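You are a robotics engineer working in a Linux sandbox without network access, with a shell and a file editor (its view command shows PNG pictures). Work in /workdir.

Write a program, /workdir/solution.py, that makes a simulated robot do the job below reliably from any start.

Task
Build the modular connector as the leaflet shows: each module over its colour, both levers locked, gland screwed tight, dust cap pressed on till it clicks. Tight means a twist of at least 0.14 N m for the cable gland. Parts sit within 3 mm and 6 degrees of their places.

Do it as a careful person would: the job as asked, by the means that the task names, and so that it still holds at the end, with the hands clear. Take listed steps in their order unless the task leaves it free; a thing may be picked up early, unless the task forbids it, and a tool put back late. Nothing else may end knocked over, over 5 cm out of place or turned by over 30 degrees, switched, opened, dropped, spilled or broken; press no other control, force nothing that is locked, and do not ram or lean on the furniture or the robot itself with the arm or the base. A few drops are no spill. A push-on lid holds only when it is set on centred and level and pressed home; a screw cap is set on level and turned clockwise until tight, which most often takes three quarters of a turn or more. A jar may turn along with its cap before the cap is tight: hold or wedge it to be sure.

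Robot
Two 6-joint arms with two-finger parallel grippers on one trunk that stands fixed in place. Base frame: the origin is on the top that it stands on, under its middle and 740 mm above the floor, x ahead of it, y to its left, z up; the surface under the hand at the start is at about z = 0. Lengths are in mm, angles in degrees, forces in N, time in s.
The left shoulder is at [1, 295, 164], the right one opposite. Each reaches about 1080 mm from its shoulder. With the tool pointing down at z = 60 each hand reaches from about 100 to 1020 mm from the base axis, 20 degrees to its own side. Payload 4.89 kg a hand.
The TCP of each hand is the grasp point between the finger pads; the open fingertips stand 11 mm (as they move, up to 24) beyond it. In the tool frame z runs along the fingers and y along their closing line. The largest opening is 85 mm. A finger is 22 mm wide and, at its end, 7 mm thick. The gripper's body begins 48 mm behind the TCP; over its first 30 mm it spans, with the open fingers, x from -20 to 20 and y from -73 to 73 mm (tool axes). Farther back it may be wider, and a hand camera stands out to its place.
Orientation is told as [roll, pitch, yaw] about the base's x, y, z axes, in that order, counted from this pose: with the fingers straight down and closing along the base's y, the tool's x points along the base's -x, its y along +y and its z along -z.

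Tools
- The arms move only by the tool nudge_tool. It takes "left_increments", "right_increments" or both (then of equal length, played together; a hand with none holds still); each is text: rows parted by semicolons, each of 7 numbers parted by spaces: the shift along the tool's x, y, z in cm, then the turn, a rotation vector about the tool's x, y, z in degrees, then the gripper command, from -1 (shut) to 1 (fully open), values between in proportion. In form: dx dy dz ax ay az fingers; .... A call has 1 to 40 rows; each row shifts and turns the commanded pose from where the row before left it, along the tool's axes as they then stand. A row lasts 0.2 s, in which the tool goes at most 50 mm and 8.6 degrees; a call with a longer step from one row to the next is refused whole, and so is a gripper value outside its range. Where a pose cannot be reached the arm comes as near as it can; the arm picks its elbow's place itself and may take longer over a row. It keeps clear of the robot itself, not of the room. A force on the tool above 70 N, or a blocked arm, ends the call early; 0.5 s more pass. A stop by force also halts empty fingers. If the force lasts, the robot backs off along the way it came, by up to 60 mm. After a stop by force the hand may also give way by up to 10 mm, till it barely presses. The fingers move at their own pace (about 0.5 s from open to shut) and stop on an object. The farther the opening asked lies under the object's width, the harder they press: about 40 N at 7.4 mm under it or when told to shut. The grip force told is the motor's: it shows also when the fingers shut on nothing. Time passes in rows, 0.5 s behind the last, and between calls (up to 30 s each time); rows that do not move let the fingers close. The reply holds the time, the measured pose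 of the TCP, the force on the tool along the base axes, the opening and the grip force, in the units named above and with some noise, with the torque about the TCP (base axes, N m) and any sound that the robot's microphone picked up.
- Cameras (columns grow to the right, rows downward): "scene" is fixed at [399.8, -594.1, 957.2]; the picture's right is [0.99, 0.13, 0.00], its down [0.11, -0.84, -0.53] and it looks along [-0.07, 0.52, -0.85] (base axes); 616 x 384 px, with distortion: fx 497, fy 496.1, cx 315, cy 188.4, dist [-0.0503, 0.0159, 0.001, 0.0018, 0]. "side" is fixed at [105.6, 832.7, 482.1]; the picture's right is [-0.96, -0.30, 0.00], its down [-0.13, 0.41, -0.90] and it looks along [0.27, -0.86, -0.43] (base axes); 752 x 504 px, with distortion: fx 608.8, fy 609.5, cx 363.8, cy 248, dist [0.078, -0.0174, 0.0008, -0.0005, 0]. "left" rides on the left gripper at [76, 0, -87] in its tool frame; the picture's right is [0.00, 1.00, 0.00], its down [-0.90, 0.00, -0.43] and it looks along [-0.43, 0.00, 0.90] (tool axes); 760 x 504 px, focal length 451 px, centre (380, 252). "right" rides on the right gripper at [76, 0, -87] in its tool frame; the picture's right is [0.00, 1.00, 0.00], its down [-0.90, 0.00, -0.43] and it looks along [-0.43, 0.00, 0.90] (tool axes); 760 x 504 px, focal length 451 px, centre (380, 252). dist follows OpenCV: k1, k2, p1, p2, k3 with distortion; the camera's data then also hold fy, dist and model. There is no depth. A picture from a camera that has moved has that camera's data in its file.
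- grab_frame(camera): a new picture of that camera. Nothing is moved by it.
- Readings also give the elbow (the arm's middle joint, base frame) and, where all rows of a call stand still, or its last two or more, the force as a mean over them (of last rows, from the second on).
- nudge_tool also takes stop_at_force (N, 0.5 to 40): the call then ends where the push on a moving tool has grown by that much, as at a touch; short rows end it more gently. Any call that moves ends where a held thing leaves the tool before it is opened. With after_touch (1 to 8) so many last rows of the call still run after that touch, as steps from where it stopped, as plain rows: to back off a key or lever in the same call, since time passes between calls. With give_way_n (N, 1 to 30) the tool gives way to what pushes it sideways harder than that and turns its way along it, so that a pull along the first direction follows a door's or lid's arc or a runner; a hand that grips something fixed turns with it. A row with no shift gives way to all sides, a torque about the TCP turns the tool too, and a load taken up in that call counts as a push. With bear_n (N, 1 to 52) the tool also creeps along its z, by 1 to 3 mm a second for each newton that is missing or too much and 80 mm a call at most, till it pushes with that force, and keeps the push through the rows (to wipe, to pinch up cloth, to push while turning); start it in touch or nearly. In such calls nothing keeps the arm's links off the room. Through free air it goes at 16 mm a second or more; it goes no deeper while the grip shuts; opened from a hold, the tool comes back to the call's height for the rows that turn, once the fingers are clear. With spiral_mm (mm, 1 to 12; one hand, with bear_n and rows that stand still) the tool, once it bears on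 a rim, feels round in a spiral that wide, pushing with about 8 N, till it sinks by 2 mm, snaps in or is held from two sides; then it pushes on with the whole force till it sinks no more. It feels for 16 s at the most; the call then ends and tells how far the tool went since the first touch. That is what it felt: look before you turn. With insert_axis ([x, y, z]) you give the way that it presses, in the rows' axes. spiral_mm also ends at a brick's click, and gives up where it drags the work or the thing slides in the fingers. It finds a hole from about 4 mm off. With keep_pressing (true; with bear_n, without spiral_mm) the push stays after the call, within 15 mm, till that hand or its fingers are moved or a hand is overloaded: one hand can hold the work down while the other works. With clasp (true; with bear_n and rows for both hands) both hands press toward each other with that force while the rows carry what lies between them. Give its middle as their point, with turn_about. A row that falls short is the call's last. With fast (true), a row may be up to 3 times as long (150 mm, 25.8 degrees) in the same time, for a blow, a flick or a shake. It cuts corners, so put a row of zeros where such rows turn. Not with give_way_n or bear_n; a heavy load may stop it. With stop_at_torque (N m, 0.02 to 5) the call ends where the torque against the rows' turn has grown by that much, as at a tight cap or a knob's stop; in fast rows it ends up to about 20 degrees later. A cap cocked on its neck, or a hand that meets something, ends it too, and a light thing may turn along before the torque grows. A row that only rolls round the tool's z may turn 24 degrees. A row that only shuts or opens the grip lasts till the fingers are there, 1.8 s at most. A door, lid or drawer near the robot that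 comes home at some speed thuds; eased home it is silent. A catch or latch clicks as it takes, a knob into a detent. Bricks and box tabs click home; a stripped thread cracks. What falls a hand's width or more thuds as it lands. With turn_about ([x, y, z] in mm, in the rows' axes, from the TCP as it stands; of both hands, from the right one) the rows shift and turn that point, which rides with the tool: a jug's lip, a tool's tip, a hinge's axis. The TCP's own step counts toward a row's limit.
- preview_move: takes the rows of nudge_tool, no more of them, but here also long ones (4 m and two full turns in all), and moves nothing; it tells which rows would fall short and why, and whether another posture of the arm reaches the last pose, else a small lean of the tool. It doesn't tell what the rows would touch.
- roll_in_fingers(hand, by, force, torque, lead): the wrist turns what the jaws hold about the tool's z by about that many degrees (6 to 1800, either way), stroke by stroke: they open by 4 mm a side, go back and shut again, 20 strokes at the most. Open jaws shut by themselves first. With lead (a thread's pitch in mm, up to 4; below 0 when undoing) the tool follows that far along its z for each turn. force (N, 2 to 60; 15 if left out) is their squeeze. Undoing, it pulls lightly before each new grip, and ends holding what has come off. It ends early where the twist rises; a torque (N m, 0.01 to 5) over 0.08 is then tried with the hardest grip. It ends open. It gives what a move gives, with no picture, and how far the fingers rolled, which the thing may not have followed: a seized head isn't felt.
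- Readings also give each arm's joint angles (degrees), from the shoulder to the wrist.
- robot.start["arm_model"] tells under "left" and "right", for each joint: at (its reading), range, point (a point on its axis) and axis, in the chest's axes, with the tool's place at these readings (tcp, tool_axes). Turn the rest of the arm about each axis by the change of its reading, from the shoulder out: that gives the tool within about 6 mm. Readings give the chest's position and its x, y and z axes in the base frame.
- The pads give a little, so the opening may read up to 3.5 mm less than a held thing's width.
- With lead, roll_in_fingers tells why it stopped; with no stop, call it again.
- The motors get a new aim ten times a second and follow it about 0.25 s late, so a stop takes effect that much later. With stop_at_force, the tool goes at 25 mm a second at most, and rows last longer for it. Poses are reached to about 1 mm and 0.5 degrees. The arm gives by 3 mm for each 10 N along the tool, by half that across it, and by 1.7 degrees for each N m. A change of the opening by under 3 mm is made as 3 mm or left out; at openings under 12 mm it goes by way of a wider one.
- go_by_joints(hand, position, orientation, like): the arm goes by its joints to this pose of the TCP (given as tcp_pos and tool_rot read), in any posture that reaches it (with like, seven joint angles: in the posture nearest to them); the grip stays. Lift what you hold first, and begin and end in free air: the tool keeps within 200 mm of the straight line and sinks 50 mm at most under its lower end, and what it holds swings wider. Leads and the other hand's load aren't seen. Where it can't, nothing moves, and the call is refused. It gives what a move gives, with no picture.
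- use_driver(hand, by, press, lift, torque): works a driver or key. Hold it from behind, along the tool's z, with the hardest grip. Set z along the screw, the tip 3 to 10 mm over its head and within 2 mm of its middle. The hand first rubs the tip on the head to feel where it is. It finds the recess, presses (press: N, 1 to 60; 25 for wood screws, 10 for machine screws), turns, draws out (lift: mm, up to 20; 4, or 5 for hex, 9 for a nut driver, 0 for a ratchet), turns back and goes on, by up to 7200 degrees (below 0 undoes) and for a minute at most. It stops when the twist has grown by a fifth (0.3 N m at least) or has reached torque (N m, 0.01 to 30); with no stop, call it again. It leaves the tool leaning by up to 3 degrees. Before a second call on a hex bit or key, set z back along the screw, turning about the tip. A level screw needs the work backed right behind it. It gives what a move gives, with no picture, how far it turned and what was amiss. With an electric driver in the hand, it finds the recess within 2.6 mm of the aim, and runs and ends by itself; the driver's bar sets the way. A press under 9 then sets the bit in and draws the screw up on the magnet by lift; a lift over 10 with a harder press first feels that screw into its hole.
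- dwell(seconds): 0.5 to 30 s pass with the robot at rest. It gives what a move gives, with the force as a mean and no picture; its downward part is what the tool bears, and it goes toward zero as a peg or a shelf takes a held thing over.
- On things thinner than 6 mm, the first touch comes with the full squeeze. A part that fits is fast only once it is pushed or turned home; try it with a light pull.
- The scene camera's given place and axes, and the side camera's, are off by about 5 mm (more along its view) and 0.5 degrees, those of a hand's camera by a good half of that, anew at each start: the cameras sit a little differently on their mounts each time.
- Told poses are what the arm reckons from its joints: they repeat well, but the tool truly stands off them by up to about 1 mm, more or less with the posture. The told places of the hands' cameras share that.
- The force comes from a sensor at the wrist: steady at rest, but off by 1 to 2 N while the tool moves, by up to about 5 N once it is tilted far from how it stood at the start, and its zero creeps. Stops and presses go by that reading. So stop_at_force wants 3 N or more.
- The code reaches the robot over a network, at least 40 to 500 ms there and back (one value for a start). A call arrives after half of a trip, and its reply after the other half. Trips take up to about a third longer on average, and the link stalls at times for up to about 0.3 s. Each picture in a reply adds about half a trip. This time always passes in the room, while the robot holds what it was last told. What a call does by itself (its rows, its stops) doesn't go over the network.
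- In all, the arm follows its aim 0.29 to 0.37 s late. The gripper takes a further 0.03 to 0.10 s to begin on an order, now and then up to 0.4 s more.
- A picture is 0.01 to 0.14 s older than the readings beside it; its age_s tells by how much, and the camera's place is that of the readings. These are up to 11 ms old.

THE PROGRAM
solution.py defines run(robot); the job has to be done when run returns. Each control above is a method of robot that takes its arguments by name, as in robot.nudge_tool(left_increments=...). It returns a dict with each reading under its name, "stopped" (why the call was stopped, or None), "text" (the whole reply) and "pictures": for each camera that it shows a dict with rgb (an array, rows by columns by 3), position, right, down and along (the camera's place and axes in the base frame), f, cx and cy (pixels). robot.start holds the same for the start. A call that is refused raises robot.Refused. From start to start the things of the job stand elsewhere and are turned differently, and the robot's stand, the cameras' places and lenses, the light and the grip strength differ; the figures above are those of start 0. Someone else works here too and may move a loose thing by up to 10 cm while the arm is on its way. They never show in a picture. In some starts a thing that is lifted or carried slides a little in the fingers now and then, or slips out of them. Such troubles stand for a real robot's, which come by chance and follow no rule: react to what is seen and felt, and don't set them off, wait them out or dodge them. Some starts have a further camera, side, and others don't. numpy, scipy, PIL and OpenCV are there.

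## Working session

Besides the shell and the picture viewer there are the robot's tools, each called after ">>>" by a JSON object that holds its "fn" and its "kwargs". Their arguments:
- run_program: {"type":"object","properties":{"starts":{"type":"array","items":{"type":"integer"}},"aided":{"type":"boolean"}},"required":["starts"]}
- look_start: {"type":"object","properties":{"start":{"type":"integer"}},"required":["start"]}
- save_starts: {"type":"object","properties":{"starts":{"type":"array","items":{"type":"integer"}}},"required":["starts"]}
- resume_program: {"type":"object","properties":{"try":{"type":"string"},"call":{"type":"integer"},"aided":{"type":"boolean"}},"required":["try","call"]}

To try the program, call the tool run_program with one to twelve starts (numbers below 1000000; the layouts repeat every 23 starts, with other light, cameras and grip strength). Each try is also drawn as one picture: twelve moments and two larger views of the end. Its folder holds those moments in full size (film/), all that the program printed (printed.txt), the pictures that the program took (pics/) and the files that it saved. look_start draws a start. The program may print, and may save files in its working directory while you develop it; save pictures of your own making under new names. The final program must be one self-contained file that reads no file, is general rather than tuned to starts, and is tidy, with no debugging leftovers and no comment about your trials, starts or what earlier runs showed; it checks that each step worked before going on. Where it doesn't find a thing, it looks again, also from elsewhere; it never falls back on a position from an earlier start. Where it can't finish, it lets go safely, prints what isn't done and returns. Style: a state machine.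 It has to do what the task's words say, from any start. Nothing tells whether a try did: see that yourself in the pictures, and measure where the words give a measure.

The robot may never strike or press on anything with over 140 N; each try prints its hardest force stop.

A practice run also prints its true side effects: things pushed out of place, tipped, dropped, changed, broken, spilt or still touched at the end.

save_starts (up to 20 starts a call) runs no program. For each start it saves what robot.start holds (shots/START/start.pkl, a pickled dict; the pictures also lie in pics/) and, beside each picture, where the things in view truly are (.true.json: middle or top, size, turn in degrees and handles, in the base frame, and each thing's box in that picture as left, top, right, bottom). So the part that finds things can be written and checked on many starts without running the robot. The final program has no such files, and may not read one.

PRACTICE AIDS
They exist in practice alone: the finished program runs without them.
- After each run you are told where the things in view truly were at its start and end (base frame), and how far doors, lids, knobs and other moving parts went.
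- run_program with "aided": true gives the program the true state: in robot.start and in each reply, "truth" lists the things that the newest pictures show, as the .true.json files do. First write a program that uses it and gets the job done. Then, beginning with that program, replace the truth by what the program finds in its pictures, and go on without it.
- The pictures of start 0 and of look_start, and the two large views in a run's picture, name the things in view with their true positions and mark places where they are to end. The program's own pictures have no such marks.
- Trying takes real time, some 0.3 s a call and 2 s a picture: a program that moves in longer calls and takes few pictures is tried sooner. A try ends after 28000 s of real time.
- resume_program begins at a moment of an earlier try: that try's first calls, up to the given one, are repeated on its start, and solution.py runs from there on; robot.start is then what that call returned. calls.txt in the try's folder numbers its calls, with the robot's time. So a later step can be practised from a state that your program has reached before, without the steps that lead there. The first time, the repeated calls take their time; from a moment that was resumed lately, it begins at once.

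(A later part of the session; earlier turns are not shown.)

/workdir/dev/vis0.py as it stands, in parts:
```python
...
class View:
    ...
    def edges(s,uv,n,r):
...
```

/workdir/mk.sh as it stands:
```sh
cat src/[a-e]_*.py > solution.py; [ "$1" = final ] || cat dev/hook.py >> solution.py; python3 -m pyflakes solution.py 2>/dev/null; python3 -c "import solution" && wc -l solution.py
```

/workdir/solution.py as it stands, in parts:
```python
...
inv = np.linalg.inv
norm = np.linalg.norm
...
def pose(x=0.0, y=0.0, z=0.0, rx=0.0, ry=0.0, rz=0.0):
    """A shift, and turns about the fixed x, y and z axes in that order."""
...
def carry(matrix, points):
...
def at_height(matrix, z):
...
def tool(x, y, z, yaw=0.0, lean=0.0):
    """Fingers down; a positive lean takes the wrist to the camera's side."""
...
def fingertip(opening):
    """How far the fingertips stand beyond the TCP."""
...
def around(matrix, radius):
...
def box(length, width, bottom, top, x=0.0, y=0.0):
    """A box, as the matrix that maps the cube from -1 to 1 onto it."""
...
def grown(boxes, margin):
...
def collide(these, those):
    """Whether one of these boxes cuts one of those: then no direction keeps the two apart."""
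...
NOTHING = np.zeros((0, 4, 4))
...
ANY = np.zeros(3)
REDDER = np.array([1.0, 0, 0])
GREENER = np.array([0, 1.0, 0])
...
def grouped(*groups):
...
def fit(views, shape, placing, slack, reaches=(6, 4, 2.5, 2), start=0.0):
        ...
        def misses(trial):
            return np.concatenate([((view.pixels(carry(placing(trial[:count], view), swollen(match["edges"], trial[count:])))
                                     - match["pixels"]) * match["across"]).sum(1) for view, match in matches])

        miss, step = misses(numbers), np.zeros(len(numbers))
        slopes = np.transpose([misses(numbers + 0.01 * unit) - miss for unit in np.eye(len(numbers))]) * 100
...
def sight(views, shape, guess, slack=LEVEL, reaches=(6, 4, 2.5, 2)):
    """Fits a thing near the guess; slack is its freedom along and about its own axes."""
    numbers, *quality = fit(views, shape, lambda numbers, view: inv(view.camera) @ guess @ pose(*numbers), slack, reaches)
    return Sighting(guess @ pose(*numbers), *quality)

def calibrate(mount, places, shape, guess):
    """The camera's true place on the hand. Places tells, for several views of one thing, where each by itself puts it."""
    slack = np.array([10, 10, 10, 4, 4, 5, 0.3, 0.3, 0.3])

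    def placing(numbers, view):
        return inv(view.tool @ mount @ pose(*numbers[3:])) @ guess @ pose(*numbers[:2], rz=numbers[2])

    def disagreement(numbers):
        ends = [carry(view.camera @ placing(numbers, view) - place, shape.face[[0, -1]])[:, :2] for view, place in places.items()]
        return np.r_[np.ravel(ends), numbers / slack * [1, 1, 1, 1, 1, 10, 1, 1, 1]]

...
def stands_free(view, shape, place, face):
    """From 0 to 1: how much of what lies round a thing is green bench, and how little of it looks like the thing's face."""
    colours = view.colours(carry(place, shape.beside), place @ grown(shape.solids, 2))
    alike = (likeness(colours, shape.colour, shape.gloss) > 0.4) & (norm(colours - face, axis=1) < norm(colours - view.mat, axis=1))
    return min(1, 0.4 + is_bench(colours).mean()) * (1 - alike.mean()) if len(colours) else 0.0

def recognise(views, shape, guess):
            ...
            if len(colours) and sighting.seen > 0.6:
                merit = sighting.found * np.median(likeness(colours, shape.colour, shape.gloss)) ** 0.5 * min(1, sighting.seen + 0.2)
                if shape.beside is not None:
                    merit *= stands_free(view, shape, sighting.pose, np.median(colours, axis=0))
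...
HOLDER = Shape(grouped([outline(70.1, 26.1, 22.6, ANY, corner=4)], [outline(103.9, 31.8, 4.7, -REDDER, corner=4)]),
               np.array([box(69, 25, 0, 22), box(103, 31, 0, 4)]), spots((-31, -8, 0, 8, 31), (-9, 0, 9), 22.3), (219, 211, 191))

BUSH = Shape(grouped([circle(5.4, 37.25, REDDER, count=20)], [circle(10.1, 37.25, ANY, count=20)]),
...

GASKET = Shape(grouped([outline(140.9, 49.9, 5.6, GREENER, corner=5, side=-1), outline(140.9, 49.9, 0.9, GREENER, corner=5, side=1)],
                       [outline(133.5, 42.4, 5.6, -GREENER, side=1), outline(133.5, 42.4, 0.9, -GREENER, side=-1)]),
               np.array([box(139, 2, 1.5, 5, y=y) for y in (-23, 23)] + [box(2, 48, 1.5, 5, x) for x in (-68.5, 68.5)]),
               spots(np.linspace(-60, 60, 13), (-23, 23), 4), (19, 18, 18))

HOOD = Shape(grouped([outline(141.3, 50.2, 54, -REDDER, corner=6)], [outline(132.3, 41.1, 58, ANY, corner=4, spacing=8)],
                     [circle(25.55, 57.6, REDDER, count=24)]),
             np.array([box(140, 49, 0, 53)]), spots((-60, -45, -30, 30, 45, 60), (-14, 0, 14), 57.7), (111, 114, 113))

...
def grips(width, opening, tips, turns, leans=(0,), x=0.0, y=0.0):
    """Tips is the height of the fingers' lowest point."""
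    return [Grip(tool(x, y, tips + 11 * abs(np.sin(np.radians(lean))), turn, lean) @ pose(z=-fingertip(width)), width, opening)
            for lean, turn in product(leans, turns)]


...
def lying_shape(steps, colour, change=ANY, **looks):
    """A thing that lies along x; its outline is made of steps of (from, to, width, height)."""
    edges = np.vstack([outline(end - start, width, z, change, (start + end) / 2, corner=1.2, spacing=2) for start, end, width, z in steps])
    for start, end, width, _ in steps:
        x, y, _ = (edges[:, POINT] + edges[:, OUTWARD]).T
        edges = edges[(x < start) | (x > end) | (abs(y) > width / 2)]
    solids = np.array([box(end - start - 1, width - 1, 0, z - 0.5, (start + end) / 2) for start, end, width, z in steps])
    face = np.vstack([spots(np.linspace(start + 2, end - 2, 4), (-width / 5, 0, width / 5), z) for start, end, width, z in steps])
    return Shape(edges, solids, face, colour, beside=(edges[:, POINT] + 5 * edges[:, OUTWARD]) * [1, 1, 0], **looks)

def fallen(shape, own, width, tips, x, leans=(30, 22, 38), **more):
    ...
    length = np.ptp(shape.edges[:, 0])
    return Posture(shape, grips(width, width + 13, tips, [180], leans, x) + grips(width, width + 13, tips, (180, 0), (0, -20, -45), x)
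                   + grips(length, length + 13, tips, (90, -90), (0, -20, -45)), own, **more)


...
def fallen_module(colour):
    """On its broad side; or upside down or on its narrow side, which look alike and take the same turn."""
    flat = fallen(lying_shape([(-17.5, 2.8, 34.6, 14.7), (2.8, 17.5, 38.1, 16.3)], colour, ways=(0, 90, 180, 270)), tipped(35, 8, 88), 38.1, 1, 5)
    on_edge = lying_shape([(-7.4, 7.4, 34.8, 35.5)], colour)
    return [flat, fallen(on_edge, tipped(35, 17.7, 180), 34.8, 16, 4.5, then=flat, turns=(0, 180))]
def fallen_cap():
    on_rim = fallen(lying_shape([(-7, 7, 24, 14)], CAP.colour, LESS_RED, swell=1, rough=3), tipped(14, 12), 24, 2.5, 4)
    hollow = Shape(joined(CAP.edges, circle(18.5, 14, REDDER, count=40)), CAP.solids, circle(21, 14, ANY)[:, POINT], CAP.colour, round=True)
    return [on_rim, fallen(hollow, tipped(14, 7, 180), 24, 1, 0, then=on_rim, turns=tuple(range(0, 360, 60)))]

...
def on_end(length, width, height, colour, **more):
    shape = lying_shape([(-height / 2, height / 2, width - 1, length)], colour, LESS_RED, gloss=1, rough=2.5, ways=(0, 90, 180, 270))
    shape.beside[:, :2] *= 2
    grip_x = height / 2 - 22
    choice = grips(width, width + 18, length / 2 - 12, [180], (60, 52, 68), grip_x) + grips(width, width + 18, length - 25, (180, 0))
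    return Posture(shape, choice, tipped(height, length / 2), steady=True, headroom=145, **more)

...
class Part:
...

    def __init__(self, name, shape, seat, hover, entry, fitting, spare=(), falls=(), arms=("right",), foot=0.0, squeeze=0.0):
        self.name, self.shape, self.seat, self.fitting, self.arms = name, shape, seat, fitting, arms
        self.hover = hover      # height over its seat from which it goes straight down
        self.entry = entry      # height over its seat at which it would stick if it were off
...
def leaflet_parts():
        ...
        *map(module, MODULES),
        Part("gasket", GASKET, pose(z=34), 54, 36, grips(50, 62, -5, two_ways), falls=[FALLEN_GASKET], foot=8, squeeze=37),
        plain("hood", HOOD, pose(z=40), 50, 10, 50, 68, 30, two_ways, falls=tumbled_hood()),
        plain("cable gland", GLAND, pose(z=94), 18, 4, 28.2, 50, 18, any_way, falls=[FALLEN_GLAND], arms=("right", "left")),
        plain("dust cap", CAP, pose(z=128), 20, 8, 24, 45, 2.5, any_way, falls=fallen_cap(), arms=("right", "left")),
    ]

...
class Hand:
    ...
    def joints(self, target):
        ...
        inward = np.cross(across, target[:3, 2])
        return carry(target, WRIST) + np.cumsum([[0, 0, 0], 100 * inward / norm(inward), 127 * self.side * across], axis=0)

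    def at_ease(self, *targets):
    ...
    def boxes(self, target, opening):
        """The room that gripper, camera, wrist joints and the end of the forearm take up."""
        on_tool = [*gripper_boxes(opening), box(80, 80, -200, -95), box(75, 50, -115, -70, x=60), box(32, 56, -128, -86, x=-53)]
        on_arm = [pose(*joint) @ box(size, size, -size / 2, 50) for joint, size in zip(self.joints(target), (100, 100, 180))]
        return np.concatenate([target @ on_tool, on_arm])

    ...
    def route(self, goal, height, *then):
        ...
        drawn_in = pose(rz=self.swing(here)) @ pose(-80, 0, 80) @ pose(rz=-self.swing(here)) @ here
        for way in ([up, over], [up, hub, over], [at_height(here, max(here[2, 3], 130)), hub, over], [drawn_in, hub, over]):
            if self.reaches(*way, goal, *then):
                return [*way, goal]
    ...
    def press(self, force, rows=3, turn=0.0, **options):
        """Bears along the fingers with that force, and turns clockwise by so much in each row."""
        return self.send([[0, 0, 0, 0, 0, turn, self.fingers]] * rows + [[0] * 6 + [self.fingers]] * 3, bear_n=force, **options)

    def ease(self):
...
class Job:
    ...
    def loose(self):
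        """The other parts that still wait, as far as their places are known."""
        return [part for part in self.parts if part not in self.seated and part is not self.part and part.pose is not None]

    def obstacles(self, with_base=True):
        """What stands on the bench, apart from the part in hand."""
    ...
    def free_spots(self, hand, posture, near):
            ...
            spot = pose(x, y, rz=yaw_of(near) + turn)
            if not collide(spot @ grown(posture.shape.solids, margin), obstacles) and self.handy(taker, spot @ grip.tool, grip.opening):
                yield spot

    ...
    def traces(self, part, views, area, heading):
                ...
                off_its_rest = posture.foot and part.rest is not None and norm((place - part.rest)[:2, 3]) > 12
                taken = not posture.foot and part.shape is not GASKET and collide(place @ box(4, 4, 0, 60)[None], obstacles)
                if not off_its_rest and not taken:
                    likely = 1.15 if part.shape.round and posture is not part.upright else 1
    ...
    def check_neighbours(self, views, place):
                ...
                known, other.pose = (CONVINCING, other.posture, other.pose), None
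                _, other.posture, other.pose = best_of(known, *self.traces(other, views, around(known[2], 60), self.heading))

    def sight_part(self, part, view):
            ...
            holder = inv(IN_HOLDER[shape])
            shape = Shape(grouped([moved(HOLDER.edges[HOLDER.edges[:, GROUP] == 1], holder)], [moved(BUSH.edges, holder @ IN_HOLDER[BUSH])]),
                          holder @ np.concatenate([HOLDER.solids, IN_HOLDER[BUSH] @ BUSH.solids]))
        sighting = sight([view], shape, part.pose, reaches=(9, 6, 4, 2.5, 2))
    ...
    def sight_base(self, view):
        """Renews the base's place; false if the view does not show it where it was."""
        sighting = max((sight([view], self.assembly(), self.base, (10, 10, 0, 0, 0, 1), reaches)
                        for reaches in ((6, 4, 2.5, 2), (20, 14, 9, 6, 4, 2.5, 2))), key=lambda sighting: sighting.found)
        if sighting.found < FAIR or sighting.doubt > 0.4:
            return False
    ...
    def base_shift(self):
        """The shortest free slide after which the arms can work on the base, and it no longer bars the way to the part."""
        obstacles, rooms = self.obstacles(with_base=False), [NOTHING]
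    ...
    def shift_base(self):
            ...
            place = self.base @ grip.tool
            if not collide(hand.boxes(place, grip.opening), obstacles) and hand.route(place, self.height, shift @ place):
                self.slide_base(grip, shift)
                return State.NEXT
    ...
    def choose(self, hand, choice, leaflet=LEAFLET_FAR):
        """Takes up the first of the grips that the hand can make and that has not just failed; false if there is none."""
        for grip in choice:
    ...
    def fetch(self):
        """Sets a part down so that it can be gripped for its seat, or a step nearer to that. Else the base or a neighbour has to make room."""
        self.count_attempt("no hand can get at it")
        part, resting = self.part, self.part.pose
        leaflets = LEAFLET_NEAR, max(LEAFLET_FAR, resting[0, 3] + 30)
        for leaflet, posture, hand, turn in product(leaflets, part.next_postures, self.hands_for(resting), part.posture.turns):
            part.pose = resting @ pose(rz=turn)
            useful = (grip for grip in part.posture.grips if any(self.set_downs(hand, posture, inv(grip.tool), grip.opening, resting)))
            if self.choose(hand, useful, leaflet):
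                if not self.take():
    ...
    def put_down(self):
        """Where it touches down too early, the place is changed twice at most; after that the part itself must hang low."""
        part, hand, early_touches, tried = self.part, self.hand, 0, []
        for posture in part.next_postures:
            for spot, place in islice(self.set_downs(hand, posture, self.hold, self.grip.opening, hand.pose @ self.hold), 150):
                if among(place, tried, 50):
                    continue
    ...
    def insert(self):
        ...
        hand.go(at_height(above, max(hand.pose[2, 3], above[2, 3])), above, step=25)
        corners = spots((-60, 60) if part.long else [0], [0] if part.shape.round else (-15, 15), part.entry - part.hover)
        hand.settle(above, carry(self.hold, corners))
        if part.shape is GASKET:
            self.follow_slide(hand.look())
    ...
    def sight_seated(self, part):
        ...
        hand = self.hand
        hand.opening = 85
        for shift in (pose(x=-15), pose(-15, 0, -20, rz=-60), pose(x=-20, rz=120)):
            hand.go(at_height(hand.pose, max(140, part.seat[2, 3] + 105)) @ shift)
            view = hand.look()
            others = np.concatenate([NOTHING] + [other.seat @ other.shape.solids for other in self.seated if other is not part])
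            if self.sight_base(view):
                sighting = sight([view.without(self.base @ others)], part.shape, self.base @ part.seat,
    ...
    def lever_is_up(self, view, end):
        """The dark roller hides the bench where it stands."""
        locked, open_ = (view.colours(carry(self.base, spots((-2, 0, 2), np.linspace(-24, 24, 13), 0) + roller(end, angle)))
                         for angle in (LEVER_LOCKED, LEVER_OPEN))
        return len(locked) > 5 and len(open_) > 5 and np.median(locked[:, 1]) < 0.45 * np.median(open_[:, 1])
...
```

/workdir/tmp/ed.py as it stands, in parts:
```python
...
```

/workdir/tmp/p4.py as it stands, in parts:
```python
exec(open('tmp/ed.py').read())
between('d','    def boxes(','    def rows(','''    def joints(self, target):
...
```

```bash
cd /workdir && cat > tmp/tidy1.py <<'EOF'
exec(open('tmp/ed.py').read())
# ---- vision
sub('b','''            return np.concatenate([((view.pixels(carry(placing(trial[:count], view), swollen(match["edges"], trial[count:])))
                                     - match["pixels"]) * match["across"]).sum(1) for view, match in matches])
''','''            return np.concatenate([
                ((view.pixels(carry(placing(trial[:count], view), swollen(match["edges"], trial[count:])))
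                  - match["pixels"]) * match["across"]).sum(1) for view, match in matches])
''')
sub('b','''    numbers, *quality = fit(views, shape, lambda numbers, view: inv(view.camera) @ guess @ pose(*numbers), slack, reaches)
''','''    def placing(numbers, view):
        return inv(view.camera) @ guess @ pose(*numbers)

    numbers, *quality = fit(views, shape, placing, slack, reaches)
''')
sub('b','''"""The camera's true place on the hand. Places tells, for several views of one thing, where each by itself puts it."""''',
 '''"""The camera's true place on the hand. Places tells where each of several views by itself puts one thing."""''')
sub('b','''shape.face[[0, -1]])[:, :2] for view, place in places.items()]''','''shape.face[[0, -1]])[:, :2]
                for view, place in places.items()]''')
sub('b','''"""From 0 to 1: how much of what lies round a thing is green bench, and how little of it looks like the thing's face."""''',
 '''"""From 0 to 1: how much of what lies round a thing is green bench, and how little looks like the thing's face."""''')
sub('b','''    alike = (likeness(colours, shape.colour, shape.gloss) > 0.4) & (norm(colours - face, axis=1) < norm(colours - view.mat, axis=1))
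''','''    alike = likeness(colours, shape.colour, shape.gloss) > 0.4
    alike &= norm(colours - face, axis=1) < norm(colours - view.mat, axis=1)
''')
sub('b','''                merit = sighting.found * np.median(likeness(colours, shape.colour, shape.gloss)) ** 0.5 * min(1, sighting.seen + 0.2)
''','''                alike = np.median(likeness(colours, shape.colour, shape.gloss))
                merit = sighting.found * alike ** 0.5 * min(1, sighting.seen + 0.2)
''')
# ---- parts
sub('c','''box(103, 31, 0, 4)]), spots((-31, -8, 0, 8, 31), (-9, 0, 9), 22.3), (219, 211, 191))''','''box(103, 31, 0, 4)]),
               spots((-31, -8, 0, 8, 31), (-9, 0, 9), 22.3), (219, 211, 191))''')
sub('c','''GASKET = Shape(grouped([outline(140.9, 49.9, 5.6, GREENER, corner=5, side=-1), outline(140.9, 49.9, 0.9, GREENER, corner=5, side=1)],
                       [outline(133.5, 42.4, 5.6, -GREENER, side=1), outline(133.5, 42.4, 0.9, -GREENER, side=-1)]),
               np.array([box(139, 2, 1.5, 5, y=y) for y in (-23, 23)] + [box(2, 48, 1.5, 5, x) for x in (-68.5, 68.5)]),
''','''GASKET = Shape(grouped([outline(140.9, 49.9, 5.6, GREENER, corner=5, side=-1),
                        outline(140.9, 49.9, 0.9, GREENER, corner=5, side=1)],
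                       [outline(133.5, 42.4, 5.6, -GREENER, side=1),
                        outline(133.5, 42.4, 0.9, -GREENER, side=-1)]),
               np.array([box(139, 2, 1.5, 5, y=y) for y in (-23, 23)]
                        + [box(2, 48, 1.5, 5, x) for x in (-68.5, 68.5)]),
''')
sub('c','''HOOD = Shape(grouped([outline(141.3, 50.2, 54, -REDDER, corner=6)], [outline(132.3, 41.1, 58, ANY, corner=4, spacing=8)],
''','''HOOD = Shape(grouped([outline(141.3, 50.2, 54, -REDDER, corner=6)],
                     [outline(132.3, 41.1, 58, ANY, corner=4, spacing=8)],
''')
sub('c','''    return [Grip(tool(x, y, tips + 11 * abs(np.sin(np.radians(lean))), turn, lean) @ pose(z=-fingertip(width)), width, opening)
            for lean, turn in product(leans, turns)]
''','''    back = pose(z=-fingertip(width))
    return [Grip(tool(x, y, tips + 11 * abs(np.sin(np.radians(lean))), turn, lean) @ back, width, opening)
            for lean, turn in product(leans, turns)]
''')
sub('c','''(start + end) / 2, corner=1.2, spacing=2) for start, end, width, z in steps])''','''(start + end) / 2, corner=1.2, spacing=2)
                       for start, end, width, z in steps])''')
sub('c','''0, z - 0.5, (start + end) / 2) for start, end, width, z in steps])''','''0, z - 0.5, (start + end) / 2)
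                       for start, end, width, z in steps])''')
sub('c','''(-width / 5, 0, width / 5), z) for start, end, width, z in steps])''','''(-width / 5, 0, width / 5), z)
                      for start, end, width, z in steps])''')
sub('c','''    return Posture(shape, grips(width, width + 13, tips, [180], leans, x) + grips(width, width + 13, tips, (180, 0), (0, -20, -45), x)
                   + grips(length, length + 13, tips, (90, -90), (0, -20, -45)), own, **more)
''','''    righting = grips(width, width + 13, tips, [180], leans, x)
    across = grips(width, width + 13, tips, (180, 0), (0, -20, -45), x)
    by_ends = grips(length, length + 13, tips, (90, -90), (0, -20, -45))
    return Posture(shape, righting + across + by_ends, own, **more)
''')
sub('c','''    flat = fallen(lying_shape([(-17.5, 2.8, 34.6, 14.7), (2.8, 17.5, 38.1, 16.3)], colour, ways=(0, 90, 180, 270)), tipped(35, 8, 88), 38.1, 1, 5)
''','''    broad_side = lying_shape([(-17.5, 2.8, 34.6, 14.7), (2.8, 17.5, 38.1, 16.3)], colour, ways=(0, 90, 180, 270))
    flat = fallen(broad_side, tipped(35, 8, 88), 38.1, 1, 5)
''')
sub('c','''CAP.solids, circle(21, 14, ANY)[:, POINT], CAP.colour, round=True)''','''CAP.solids,
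                   circle(21, 14, ANY)[:, POINT], CAP.colour, round=True)''')
sub('c','''colour, LESS_RED, gloss=1, rough=2.5, ways=(0, 90, 180, 270))''','''colour, LESS_RED,
                        gloss=1, rough=2.5, ways=(0, 90, 180, 270))''')
sub('c','''    grip_x = height / 2 - 22
    choice = grips(width, width + 18, length / 2 - 12, [180], (60, 52, 68), grip_x) + grips(width, width + 18, length - 25, (180, 0))
    return Posture(shape, choice, tipped''','''    righting = grips(width, width + 18, length / 2 - 12, [180], (60, 52, 68), height / 2 - 22)
    from_above = grips(width, width + 18, length - 25, (180, 0))
    return Posture(shape, righting + from_above, tipped''')
sub('c','''    def __init__(self, name, shape, seat, hover, entry, fitting, spare=(), falls=(), arms=("right",), foot=0.0, squeeze=0.0):
''','''    def __init__(self, name, shape, seat, hover, entry, fitting, spare=(), falls=(), arms=("right",),
                 foot=0.0, squeeze=0.0):
''')
sub('c','''grips(50, 62, -5, two_ways), falls=[FALLEN_GASKET], foot=8, squeeze=37),''','''grips(50, 62, -5, two_ways),
             falls=[FALLEN_GASKET], foot=8, squeeze=37),''')
sub('c','''28.2, 50, 18, any_way, falls=[FALLEN_GLAND], arms=("right", "left")),''','''28.2, 50, 18, any_way,
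              falls=[FALLEN_GLAND], arms=("right", "left")),''')
sub('c','''24, 45, 2.5, any_way, falls=fallen_cap(), arms=("right", "left")),''','''24, 45, 2.5, any_way,
              falls=fallen_cap(), arms=("right", "left")),''')
# ---- hand
sub('d','''        return carry(target, WRIST) + np.cumsum([[0, 0, 0], 100 * inward / norm(inward), 127 * self.side * across], axis=0)
''','''        links = [[0, 0, 0], 100 * inward / norm(inward), 127 * self.side * across]
        return carry(target, WRIST) + np.cumsum(links, axis=0)
''')
sub('d','''box(80, 80, -200, -95), box(75, 50, -115, -70, x=60), box(32, 56, -128, -86, x=-53)]''','''box(80, 80, -200, -95),
                   box(75, 50, -115, -70, x=60), box(32, 56, -128, -86, x=-53)]''')
sub('d','''-size / 2, 50) for joint, size in''','''-size / 2, 50)
                  for joint, size in''')
sub('d','''        for way in ([up, over], [up, hub, over], [at_height(here, max(here[2, 3], 130)), hub, over], [drawn_in, hub, over]):
''','''        part_way_up = at_height(here, max(here[2, 3], 130))
        for way in ([up, over], [up, hub, over], [part_way_up, hub, over], [drawn_in, hub, over]):
''')
sub('d','''        return self.send([[0, 0, 0, 0, 0, turn, self.fingers]] * rows + [[0] * 6 + [self.fingers]] * 3, bear_n=force, **options)
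''','''        turning, still = [0, 0, 0, 0, 0, turn, self.fingers], [0, 0, 0, 0, 0, 0, self.fingers]
        return self.send([turning] * rows + [still] * 3, bear_n=force, **options)
''')
# ---- job
sub('e','''        return [part for part in self.parts if part not in self.seated and part is not self.part and part.pose is not None]
''','''        return [part for part in self.parts
                if part not in self.seated and part is not self.part and part.pose is not None]
''')
sub('e','''            if not collide(spot @ grown(posture.shape.solids, margin), obstacles) and self.handy(taker, spot @ grip.tool, grip.opening):
''','''            room = spot @ grown(posture.shape.solids, margin)
            if not collide(room, obstacles) and self.handy(taker, spot @ grip.tool, grip.opening):
''')
sub('e','''                taken = not posture.foot and part.shape is not GASKET and collide(place @ box(4, 4, 0, 60)[None], obstacles)
''','''                on_bare_bench = not posture.foot and part.shape is not GASKET
                taken = on_bare_bench and collide(place @ box(4, 4, 0, 60)[None], obstacles)
''')
sub('e','''                _, other.posture, other.pose = best_of(known, *self.traces(other, views, around(known[2], 60), self.heading))
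''','''                traces = self.traces(other, views, around(known[2], 60), self.heading)
                _, other.posture, other.pose = best_of(known, *traces)
''')
sub('e','''            shape = Shape(grouped([moved(HOLDER.edges[HOLDER.edges[:, GROUP] == 1], holder)], [moved(BUSH.edges, holder @ IN_HOLDER[BUSH])]),
                          holder @''','''            flange = HOLDER.edges[HOLDER.edges[:, GROUP] == 1]
            shape = Shape(grouped([moved(flange, holder)], [moved(BUSH.edges, holder @ IN_HOLDER[BUSH])]),
                          holder @''')
sub('e','''        sighting = max((sight([view], self.assembly(), self.base, (10, 10, 0, 0, 0, 1), reaches)
                        for reaches in ((6, 4, 2.5, 2), (20, 14, 9, 6, 4, 2.5, 2))), key=lambda sighting: sighting.found)
''','''        sightings = [sight([view], self.assembly(), self.base, (10, 10, 0, 0, 0, 1), reaches)
                     for reaches in ((6, 4, 2.5, 2), (20, 14, 9, 6, 4, 2.5, 2))]
        sighting = max(sightings, key=lambda sighting: sighting.found)
''')
sub('e','''"""The shortest free slide after which the arms can work on the base, and it no longer bars the way to the part."""''',
 '''"""The shortest free slide after which the arms can work on the base and it leaves the way to the part free."""''')
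sub('e','''            if not collide(hand.boxes(place, grip.opening), obstacles) and hand.route(place, self.height, shift @ place):
''','''            free = not collide(hand.boxes(place, grip.opening), obstacles)
            if free and hand.route(place, self.height, shift @ place):
''')
sub('e','''"""Takes up the first of the grips that the hand can make and that has not just failed; false if there is none."""''',
 '''"""Takes up the first grip that the hand can make and that has not just failed; false if there is none."""''')
sub('e','''        """Sets a part down so that it can be gripped for its seat, or a step nearer to that. Else the base or a neighbour has to make room."""
''','''        """Sets a part down so that it can be gripped for its seat, or a step nearer to that.

        Where no hand can get at it, the base or a neighbour has to make room.
        """
''')
sub('e','''        for leaflet, posture, hand, turn in product(leaflets, part.next_postures, self.hands_for(resting), part.posture.turns):
            part.pose = resting @ pose(rz=turn)
            useful = (grip for grip in part.posture.grips if any(self.set_downs(hand, posture, inv(grip.tool), grip.opening, resting)))
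''','''        hands = self.hands_for(resting)
        for leaflet, posture, hand, turn in product(leaflets, part.next_postures, hands, part.posture.turns):
            part.pose = resting @ pose(rz=turn)
            useful = (grip for grip in part.posture.grips
                      if any(self.set_downs(hand, posture, inv(grip.tool), grip.opening, resting)))
''')
sub('e','''"""Where it touches down too early, the place is changed twice at most; after that the part itself must hang low."""''',
 '''"""Where it touches down too early, the place is changed, twice at most: then the part itself hangs low."""''')
sub('e','''            for spot, place in islice(self.set_downs(hand, posture, self.hold, self.grip.opening, hand.pose @ self.hold), 150):
''','''            set_downs = self.set_downs(hand, posture, self.hold, self.grip.opening, hand.pose @ self.hold)
            for spot, place in islice(set_downs, 150):
''')
sub('e','''        corners = spots((-60, 60) if part.long else [0], [0] if part.shape.round else (-15, 15), part.entry - part.hover)
        hand.settle(above, carry(self.hold, corners))
''','''        xs, ys = (-60, 60) if part.long else [0], [0] if part.shape.round else (-15, 15)
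        hand.settle(above, carry(self.hold, spots(xs, ys, part.entry - part.hover)))
''')
sub('e','''        hand.opening = 85
        for shift in (pose(x=-15),''','''        hand.opening = 85
        others = [other.seat @ other.shape.solids for other in self.seated if other is not part]
        others = np.concatenate([NOTHING, *others])
        for shift in (pose(x=-15),''')
sub('e','''            others = np.concatenate([NOTHING] + [other.seat @ other.shape.solids for other in self.seated if other is not part])
''','')
sub('e','''        locked, open_ = (view.colours(carry(self.base, spots((-2, 0, 2), np.linspace(-24, 24, 13), 0) + roller(end, angle)))
''','''        strip = spots((-2, 0, 2), np.linspace(-24, 24, 13), 0)
        locked, open_ = (view.colours(carry(self.base, strip + roller(end, angle)))
''')
EOF
python3 tmp/tidy1.py && awk 'length>120 {print FILENAME":"FNR": "length": "$0}' src/*.py; sh mk.sh final
cat > tmp/lint.py <<'EOF'
import ast,sys,builtins,symtable,re
src=open(sys.argv[1]).read(); tree=ast.parse(src)
top=symtable.symtable(src,'s','exec'); defined={s.get_name() for s in top.get_symbols() if s.is_assigned() or s.is_imported() or s.is_namespace()}
used=set()
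def walk(t):
    for s in t.get_symbols():
        if s.is_referenced() and (s.is_global() or t is top):
            used.add(s.get_name())
            if s.get_name() not in defined and not hasattr(builtins,s.get_name()): print('undefined',s.get_name(),t.get_name())
        if t is not top and t.get_type()=='function' and s.is_local() and not s.is_referenced() and s.get_name() not in('_','self') and not any(c.lookup(s.get_name()).is_free() for c in t.get_children() if s.get_name() in c.get_identifiers()): print('unused local',s.get_name(),t.get_name())
    for c in t.get_children(): walk(c)
walk(top); print('unused globals',defined-used)
attrs=[n.attr for n in ast.walk(tree) if isinstance(n,ast.Attribute) and isinstance(n.ctx,ast.Load)]
for c in tree.body:
    if isinstance(c,ast.ClassDef):
        for f in c.body:
            if isinstance(f,ast.FunctionDef) and f.name not in attrs and not f.name.startswith('__') and 'State.'+f.name.upper() not in src: print('unused method',c.name,f.name)
st={n.attr for n in ast.walk(tree) if isinstance(n,ast.Attribute) and isinstance(n.ctx,ast.Store)}
print('stored never read',st-set(attrs))
EOF
python3 tmp/lint.py solution.py
```

```text
1759 solution.py
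unused local .0 genexpr
unused local diameter circle
unused local z circle
unused local change circle
unused local x circle
unused local y circle
unused local side circle
unused local .0 genexpr
unused local lines match
unused local .0 genexpr
unused local trial misses
unused local .0 genexpr
unused local key genexpr
unused local .0 genexpr
unused local bore module_shape
unused local .0 genexpr
unused local opening grips
unused local tips grips
unused local x grips
unused local y grips
unused local back grips
unused local change lying_shape
unused local .0 genexpr
unused local .0 genexpr
unused local .0 genexpr
unused local .0 genexpr
unused local .0 genexpr
unused local .0 genexpr
unused local .0 genexpr
unused local room neighbours
unused local .0 genexpr
unused local .0 genexpr
unused local .0 genexpr
undefined self top
unused local .0 genexpr
unused local .0 genexpr
unused local .0 genexpr
unused local .0 genexpr
unused local view sight_base
unused local view label_colours
unused local .0 genexpr
unused local .0 genexpr
unused local .0 genexpr
unused local .0 genexpr
unused local .0 genexpr
unused local slack follow_slide
unused local .0 genexpr
unused globals {'run', 'PITCH'}
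stored never read set()
```

```bash
cd /workdir && sh mk.sh && (echo "_CYCLE=('pin','bush','orange','white','gland');_SEED=3"; cat dev/x6.py) >> solution.py && python3 -c "import solution"
```

```text
1837 solution.py
```

>>> {"fn": "run_program", "kwargs": {"starts": [119,120,121], "aided": true}}

```text
start 119: the program ran to its end; ended at 1167 s after 713 calls; force stops 0; side effects: none; picture: runs/057_start119/film.png
truly, at the start (base frame, mm): base housing middle [248.0, -97.0, 17.0], turned -115.0 degrees; module frame middle [170.0, 220.0, 13.0], turned -91.0 degrees; guide pin middle [375.0, -60.0, 29.0], turned -90.0 degrees; guide bush middle [375.0, -100.0, 25.0], turned -90.0 degrees; power module middle [433.0, -137.0, 18.0], turned -60.0 degrees; pin module middle [377.0, -158.0, 18.0], turned -90.0 degrees; air module middle [380.0, -219.0, 18.0], turned -77.0 degrees; signal module middle [316.0, -302.0, 18.0], turned -105.0 degrees; control module middle [437.0, -183.0, 18.0], turned -86.0 degrees; earth module middle [235.0, -295.0, 18.0], turned -116.0 degrees; profile gasket middle [233.0, 44.0, 11.0], turned 7.0 degrees; connector hood middle [399.0, 284.0, 29.0], turned -64.0 degrees; cable gland middle [299.0, 396.0, 23.0], turned -56.0 degrees; dust cap middle [350.0, 42.0, 7.0], turned -107.0 degrees; leaflet middle [650.0, -29.0, 133.0], turned -106.0 degrees; parts carton middle [695.0, -420.0, 75.0], turned -92.0 degrees
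truly, at the end (base frame, mm): base housing middle [247.0, -97.0, 17.0], turned -116.0 degrees; module frame middle [168.0, 220.0, 13.0], turned -93.0 degrees; guide pin middle [375.0, -61.0, 29.0], turned 21.0 degrees; guide bush middle [375.0, -100.0, 25.0], turned -163.0 degrees; power module middle [461.0, 1.0, 18.0], turned -120.0 degrees; pin module middle [400.0, -319.0, 18.0], turned 149.0 degrees; air module middle [380.0, -219.0, 18.0], turned -77.0 degrees; signal module middle [420.0, 141.0, 18.0], turned -171.0 degrees; control module middle [448.0, -198.0, 18.0], turned -49.0 degrees; earth module middle [235.0, -295.0, 18.0], turned -116.0 degrees; profile gasket middle [233.0, 44.0, 11.0], turned 7.0 degrees; connector hood middle [399.0, 284.0, 29.0], turned -64.0 degrees; cable gland middle [321.0, 141.0, 23.0], turned -107.0 degrees; dust cap middle [350.0, 42.0, 7.0], turned -107.0 degrees; gasket rest middle [233.0, 44.0, 4.0], turned 7.0 degrees; left locking lever middle [284.0, -20.0, 16.0], turned to -0.0 degrees (shut 0.0, open 52.0)
truly, parts that move: right locking lever turns from 0 (shut) to 52 (open) degrees: -0 at the start, -0 to -0 on the way, -0 at the end; left locking lever turns from 0 (shut) to 52 (open) degrees: -0 at the start, -0 to -0 on the way, -0 at the end
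The connector is built.

start 120: the program ran to its end; ended at 1577 s after 1110 calls; force stops 1, the hardest at 70 N; side effects: none; picture: runs/057_start120/film.png
truly, at the start (base frame, mm): base housing middle [253.0, -83.0, 17.0], turned -66.0 degrees; module frame middle [182.0, 280.0, 13.0], turned -115.0 degrees; guide pin middle [375.0, -60.0, 29.0], turned -90.0 degrees; guide bush middle [375.0, -100.0, 25.0], turned -90.0 degrees; power module middle [484.0, -109.0, 18.0], turned -120.0 degrees; pin module middle [381.0, -182.0, 18.0], turned -109.0 degrees; air module middle [374.0, -332.0, 18.0], turned -77.0 degrees; signal module middle [245.0, -346.0, 18.0], turned -72.0 degrees; control module middle [416.0, -265.0, 18.0], turned -124.0 degrees; earth module middle [274.0, -196.0, 18.0], turned -81.0 degrees; profile gasket middle [318.0, 114.0, 11.0], turned 32.0 degrees; connector hood middle [440.0, 280.0, 29.0], turned -71.0 degrees; cable gland middle [357.0, 415.0, 23.0], turned -114.0 degrees; dust cap middle [349.0, 8.0, 7.0], turned -88.0 degrees; parts carton middle [695.0, -420.0, 75.0], turned -92.0 degrees; leaflet middle [643.0, -50.0, 133.0], turned -89.0 degrees
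truly, at the end (base frame, mm): base housing middle [222.0, -83.0, 17.0], turned -66.0 degrees; module frame middle [182.0, 280.0, 13.0], turned -115.0 degrees; guide pin middle [375.0, -59.0, 29.0], turned -44.0 degrees; guide bush middle [375.0, -99.0, 25.0], turned -55.0 degrees; power module middle [484.0, -109.0, 18.0], turned -120.0 degrees; pin module middle [440.0, -200.0, 18.0], turned -113.0 degrees; air module middle [374.0, -332.0, 18.0], turned -77.0 degrees; signal module middle [38.0, -204.0, 19.0], turned -81.0 degrees; control module middle [416.0, -265.0, 18.0], turned -124.0 degrees; earth module middle [274.0, -196.0, 18.0], turned -81.0 degrees; profile gasket middle [318.0, 114.0, 11.0], turned 32.0 degrees; connector hood middle [440.0, 280.0, 29.0], turned -71.0 degrees; cable gland middle [200.0, 160.0, 23.0], turned -27.0 degrees; dust cap middle [349.0, 8.0, 7.0], turned -88.0 degrees; right locking lever middle [257.0, -161.0, 16.0], turned to -0.0 degrees (shut 0.0, open 52.0); left locking lever middle [188.0, -5.0, 16.0], turned to -0.0 degrees (shut 0.0, open 52.0)
truly, parts that move: right locking lever turns from 0 (shut) to 52 (open) degrees: -0 at the start, -0 to -0 on the way, -0 at the end; left locking lever turns from 0 (shut) to 52 (open) degrees: -0 at the start, -0 to -0 on the way, -0 at the end
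The connector is built.

start 121: the program ran to its end; ended at 1794 s after 1350 calls; force stops 0; side effects: none; picture: runs/057_start121/film.png
truly, at the start (base frame, mm): base housing middle [235.0, -98.0, 17.0], turned -81.0 degrees; module frame middle [247.0, 265.0, 13.0], turned -88.0 degrees; guide pin middle [375.0, -60.0, 29.0], turned -90.0 degrees; guide bush middle [375.0, -100.0, 25.0], turned -90.0 degrees; power module middle [317.0, -167.0, 18.0], turned -115.0 degrees; pin module middle [317.0, -221.0, 18.0], turned -96.0 degrees; air module middle [358.0, -357.0, 18.0], turned -121.0 degrees; signal module middle [339.0, -299.0, 18.0], turned -60.0 degrees; control module middle [446.0, -243.0, 18.0], turned -68.0 degrees; earth module middle [393.0, -163.0, 18.0], turned -90.0 degrees; profile gasket middle [165.0, 55.0, 11.0], turned 22.0 degrees; connector hood middle [440.0, 273.0, 29.0], turned -124.0 degrees; cable gland middle [260.0, 405.0, 23.0], turned -103.0 degrees; dust cap middle [294.0, 68.0, 7.0], turned -129.0 degrees; leaflet middle [664.0, -23.0, 133.0], turned -94.0 degrees; parts carton middle [695.0, -420.0, 75.0], turned -92.0 degrees
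truly, at the end (base frame, mm): base housing middle [235.0, -98.0, 17.0], turned -81.0 degrees; module frame middle [248.0, 265.0, 13.0], turned -87.0 degrees; guide pin middle [375.0, -59.0, 29.0], turned 166.0 degrees; guide bush middle [375.0, -100.0, 25.0], turned -46.0 degrees; power module middle [317.0, -167.0, 18.0], turned -115.0 degrees; pin module middle [461.0, -47.0, 18.0], turned 11.0 degrees; air module middle [358.0, -357.0, 18.0], turned -121.0 degrees; signal module middle [460.0, -60.0, 43.0], turned -173.0 degrees; control module middle [446.0, -243.0, 18.0], turned -68.0 degrees; earth module middle [393.0, -163.0, 18.0], turned -90.0 degrees; profile gasket middle [165.0, 55.0, 11.0], turned 22.0 degrees; connector hood middle [440.0, 273.0, 29.0], turned -124.0 degrees; cable gland middle [360.0, 120.0, 23.0], turned 5.0 degrees; dust cap middle [294.0, 68.0, 7.0], turned -129.0 degrees; right locking lever middle [249.0, -182.0, 16.0], turned to -0.0 degrees (shut 0.0, open 52.0); left locking lever middle [221.0, -14.0, 16.0], turned to -0.0 degrees (shut 0.0, open 52.0)
truly, parts that move: right locking lever turns from 0 (shut) to 52 (open) degrees: -0 at the start, -0 to -0 on the way, -0 at the end; left locking lever turns from 0 (shut) to 52 (open) degrees: -0 at the start, -0 to -0 on the way, -0 at the end
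The connector is built.
```

```bash
cd /workdir && python3 tmp/rc2.py 057 2>&1 | cut -c1-220 | head -150
```

```text
== 057_start119
 guide pin T[498,-92,6] 165t90 0.84p1[498,-92,75]#28 Fpin@119 T[455,-41,6] -165t90 0.9p1[456,-41,105]#31 Fpin@148 => OK
 guide bush T[315,-145,6] 86t90 0.78p1[315,-145,177]#49 Fbus@248 T[400,-277,6] 117t90 0.76p1[400,-278,-153]#52 Fbus@273 => OK
 orange module T[445,-166,18] -31t180 0.83p2[445,-166,-32]#73 Fora@399 Fbla@399 0.91p2[445,-166,149]#78 Fora@430 T[441,-299,8] 89t88 0.94p1[441,-300,89]#81 Fora@457 => OK
 white module T[266,-200,8] -21t88 0.76p1[266,-201,159]#96 Fwhi@546 T[420,80,8] 39t88 0.67p1[421,79,-141]#99 Fwhi@572 => OK
 cable gland T[251,106,15] 43t93 0.84p1[252,105,43]#120 Fgla@679 => OK
== 057_start120
 guide pin T[380,-165,6] -91t90 0.82p1[380,-165,0]#28 Fpin@121 T[466,-203,6] 149t90 0.87p1[466,-203,59]#31 Fpin@147 !it slipped out of the fingers T[465,-206,6] 147t90 0.83p1[465,-206,57]#49 Fpin@230 => OK
 guide bush T[324,-102,6] 48t90 0.85p1[324,-102,138]#67 Fbus@330 0.73p1[325,-102,137]#77 Fbus@380 T[441,-21,6] 17t90 0.86p1[441,-20,107]#80 Fbus@406 => OK
 orange module T[430,-202,8] 37t88 0.89p1[430,-201,-143]#95 Fora@506 T[460,-180,8] -23t88 0.89p1[461,-180,157]#98 Fora@531 => OK
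 white module T[38,-204,19] -81t84 0.41p2[558,131,-180]#136 Fwhi@732 !the fingers missed it') 0.39p1[575,136,-172]#168 Fwhi@885 !the fingers missed it') 0.41p1[595,138,4]#194 Fwhi@1004 !the left arm cannot settle') => FA
 cable gland T[322,398,15] -178t93 0.88p1[322,397,-86]#206 Fgla@1075 => OK
== 057_start121
 guide pin T[556,-92,6] -17t90 0.22p0[367,-52,-90]#19 !it is nowhere to be seen') 0.33p1[225,266,-89]#64 !it is nowhere to be seen') 0.54p1[557,-92,74]#79 Fpin@380 T[460,-100,5] 13t90 0.83p1[460,-100,104]#94 Fpin@405 => 
 guide bush T[414,-73,6] -15t90 0.81p1[414,-73,-105]#103 Fbus@472 !it slipped out of the fingers T[423,-46,6] -16t90 0.77p1[423,-46,-106]#121 Fbus@556 T[461,-2,6] -77t90 0.73p1[461,-2,-167]#124 Fbus@582 => OK
 orange module T[127,-293,8] -137t88 0.91p1[128,-292,-138]#145 Fora@704 T[461,-44,8] -78t88 0.92p1[462,-43,-78]#148 Fora@790 => OK !it slipped out of the fingers
 white module T[472,-174,8] -23t88 0.91p1[472,-174,-22]#163 Fwhi@879 T[460,-60,43] -173t87 0.29p2[450,-64,8]#181 !it is nowhere to be seen') 0.3p2[450,-58,-172]#214 !it is nowhere to be seen') 0.35p2[591,-221,87]#244 Fwh
 cable gland T[209,176,15] 63t93 0.88p1[208,176,154]#262 Fgla@1318 => OK
```

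```bash
cd /workdir && cp -r src bak/src_058 && sh mk.sh final && grep -n "open(\|pickle\|_log\|print(" solution.py; cp solution.py bak/solution_058.py
```

```text
1759 solution.py
1723:        print("The connector is built.")
1752:        print(f"Stopped because {self.trouble}. Not done: {', '.join(steps)}.")
```

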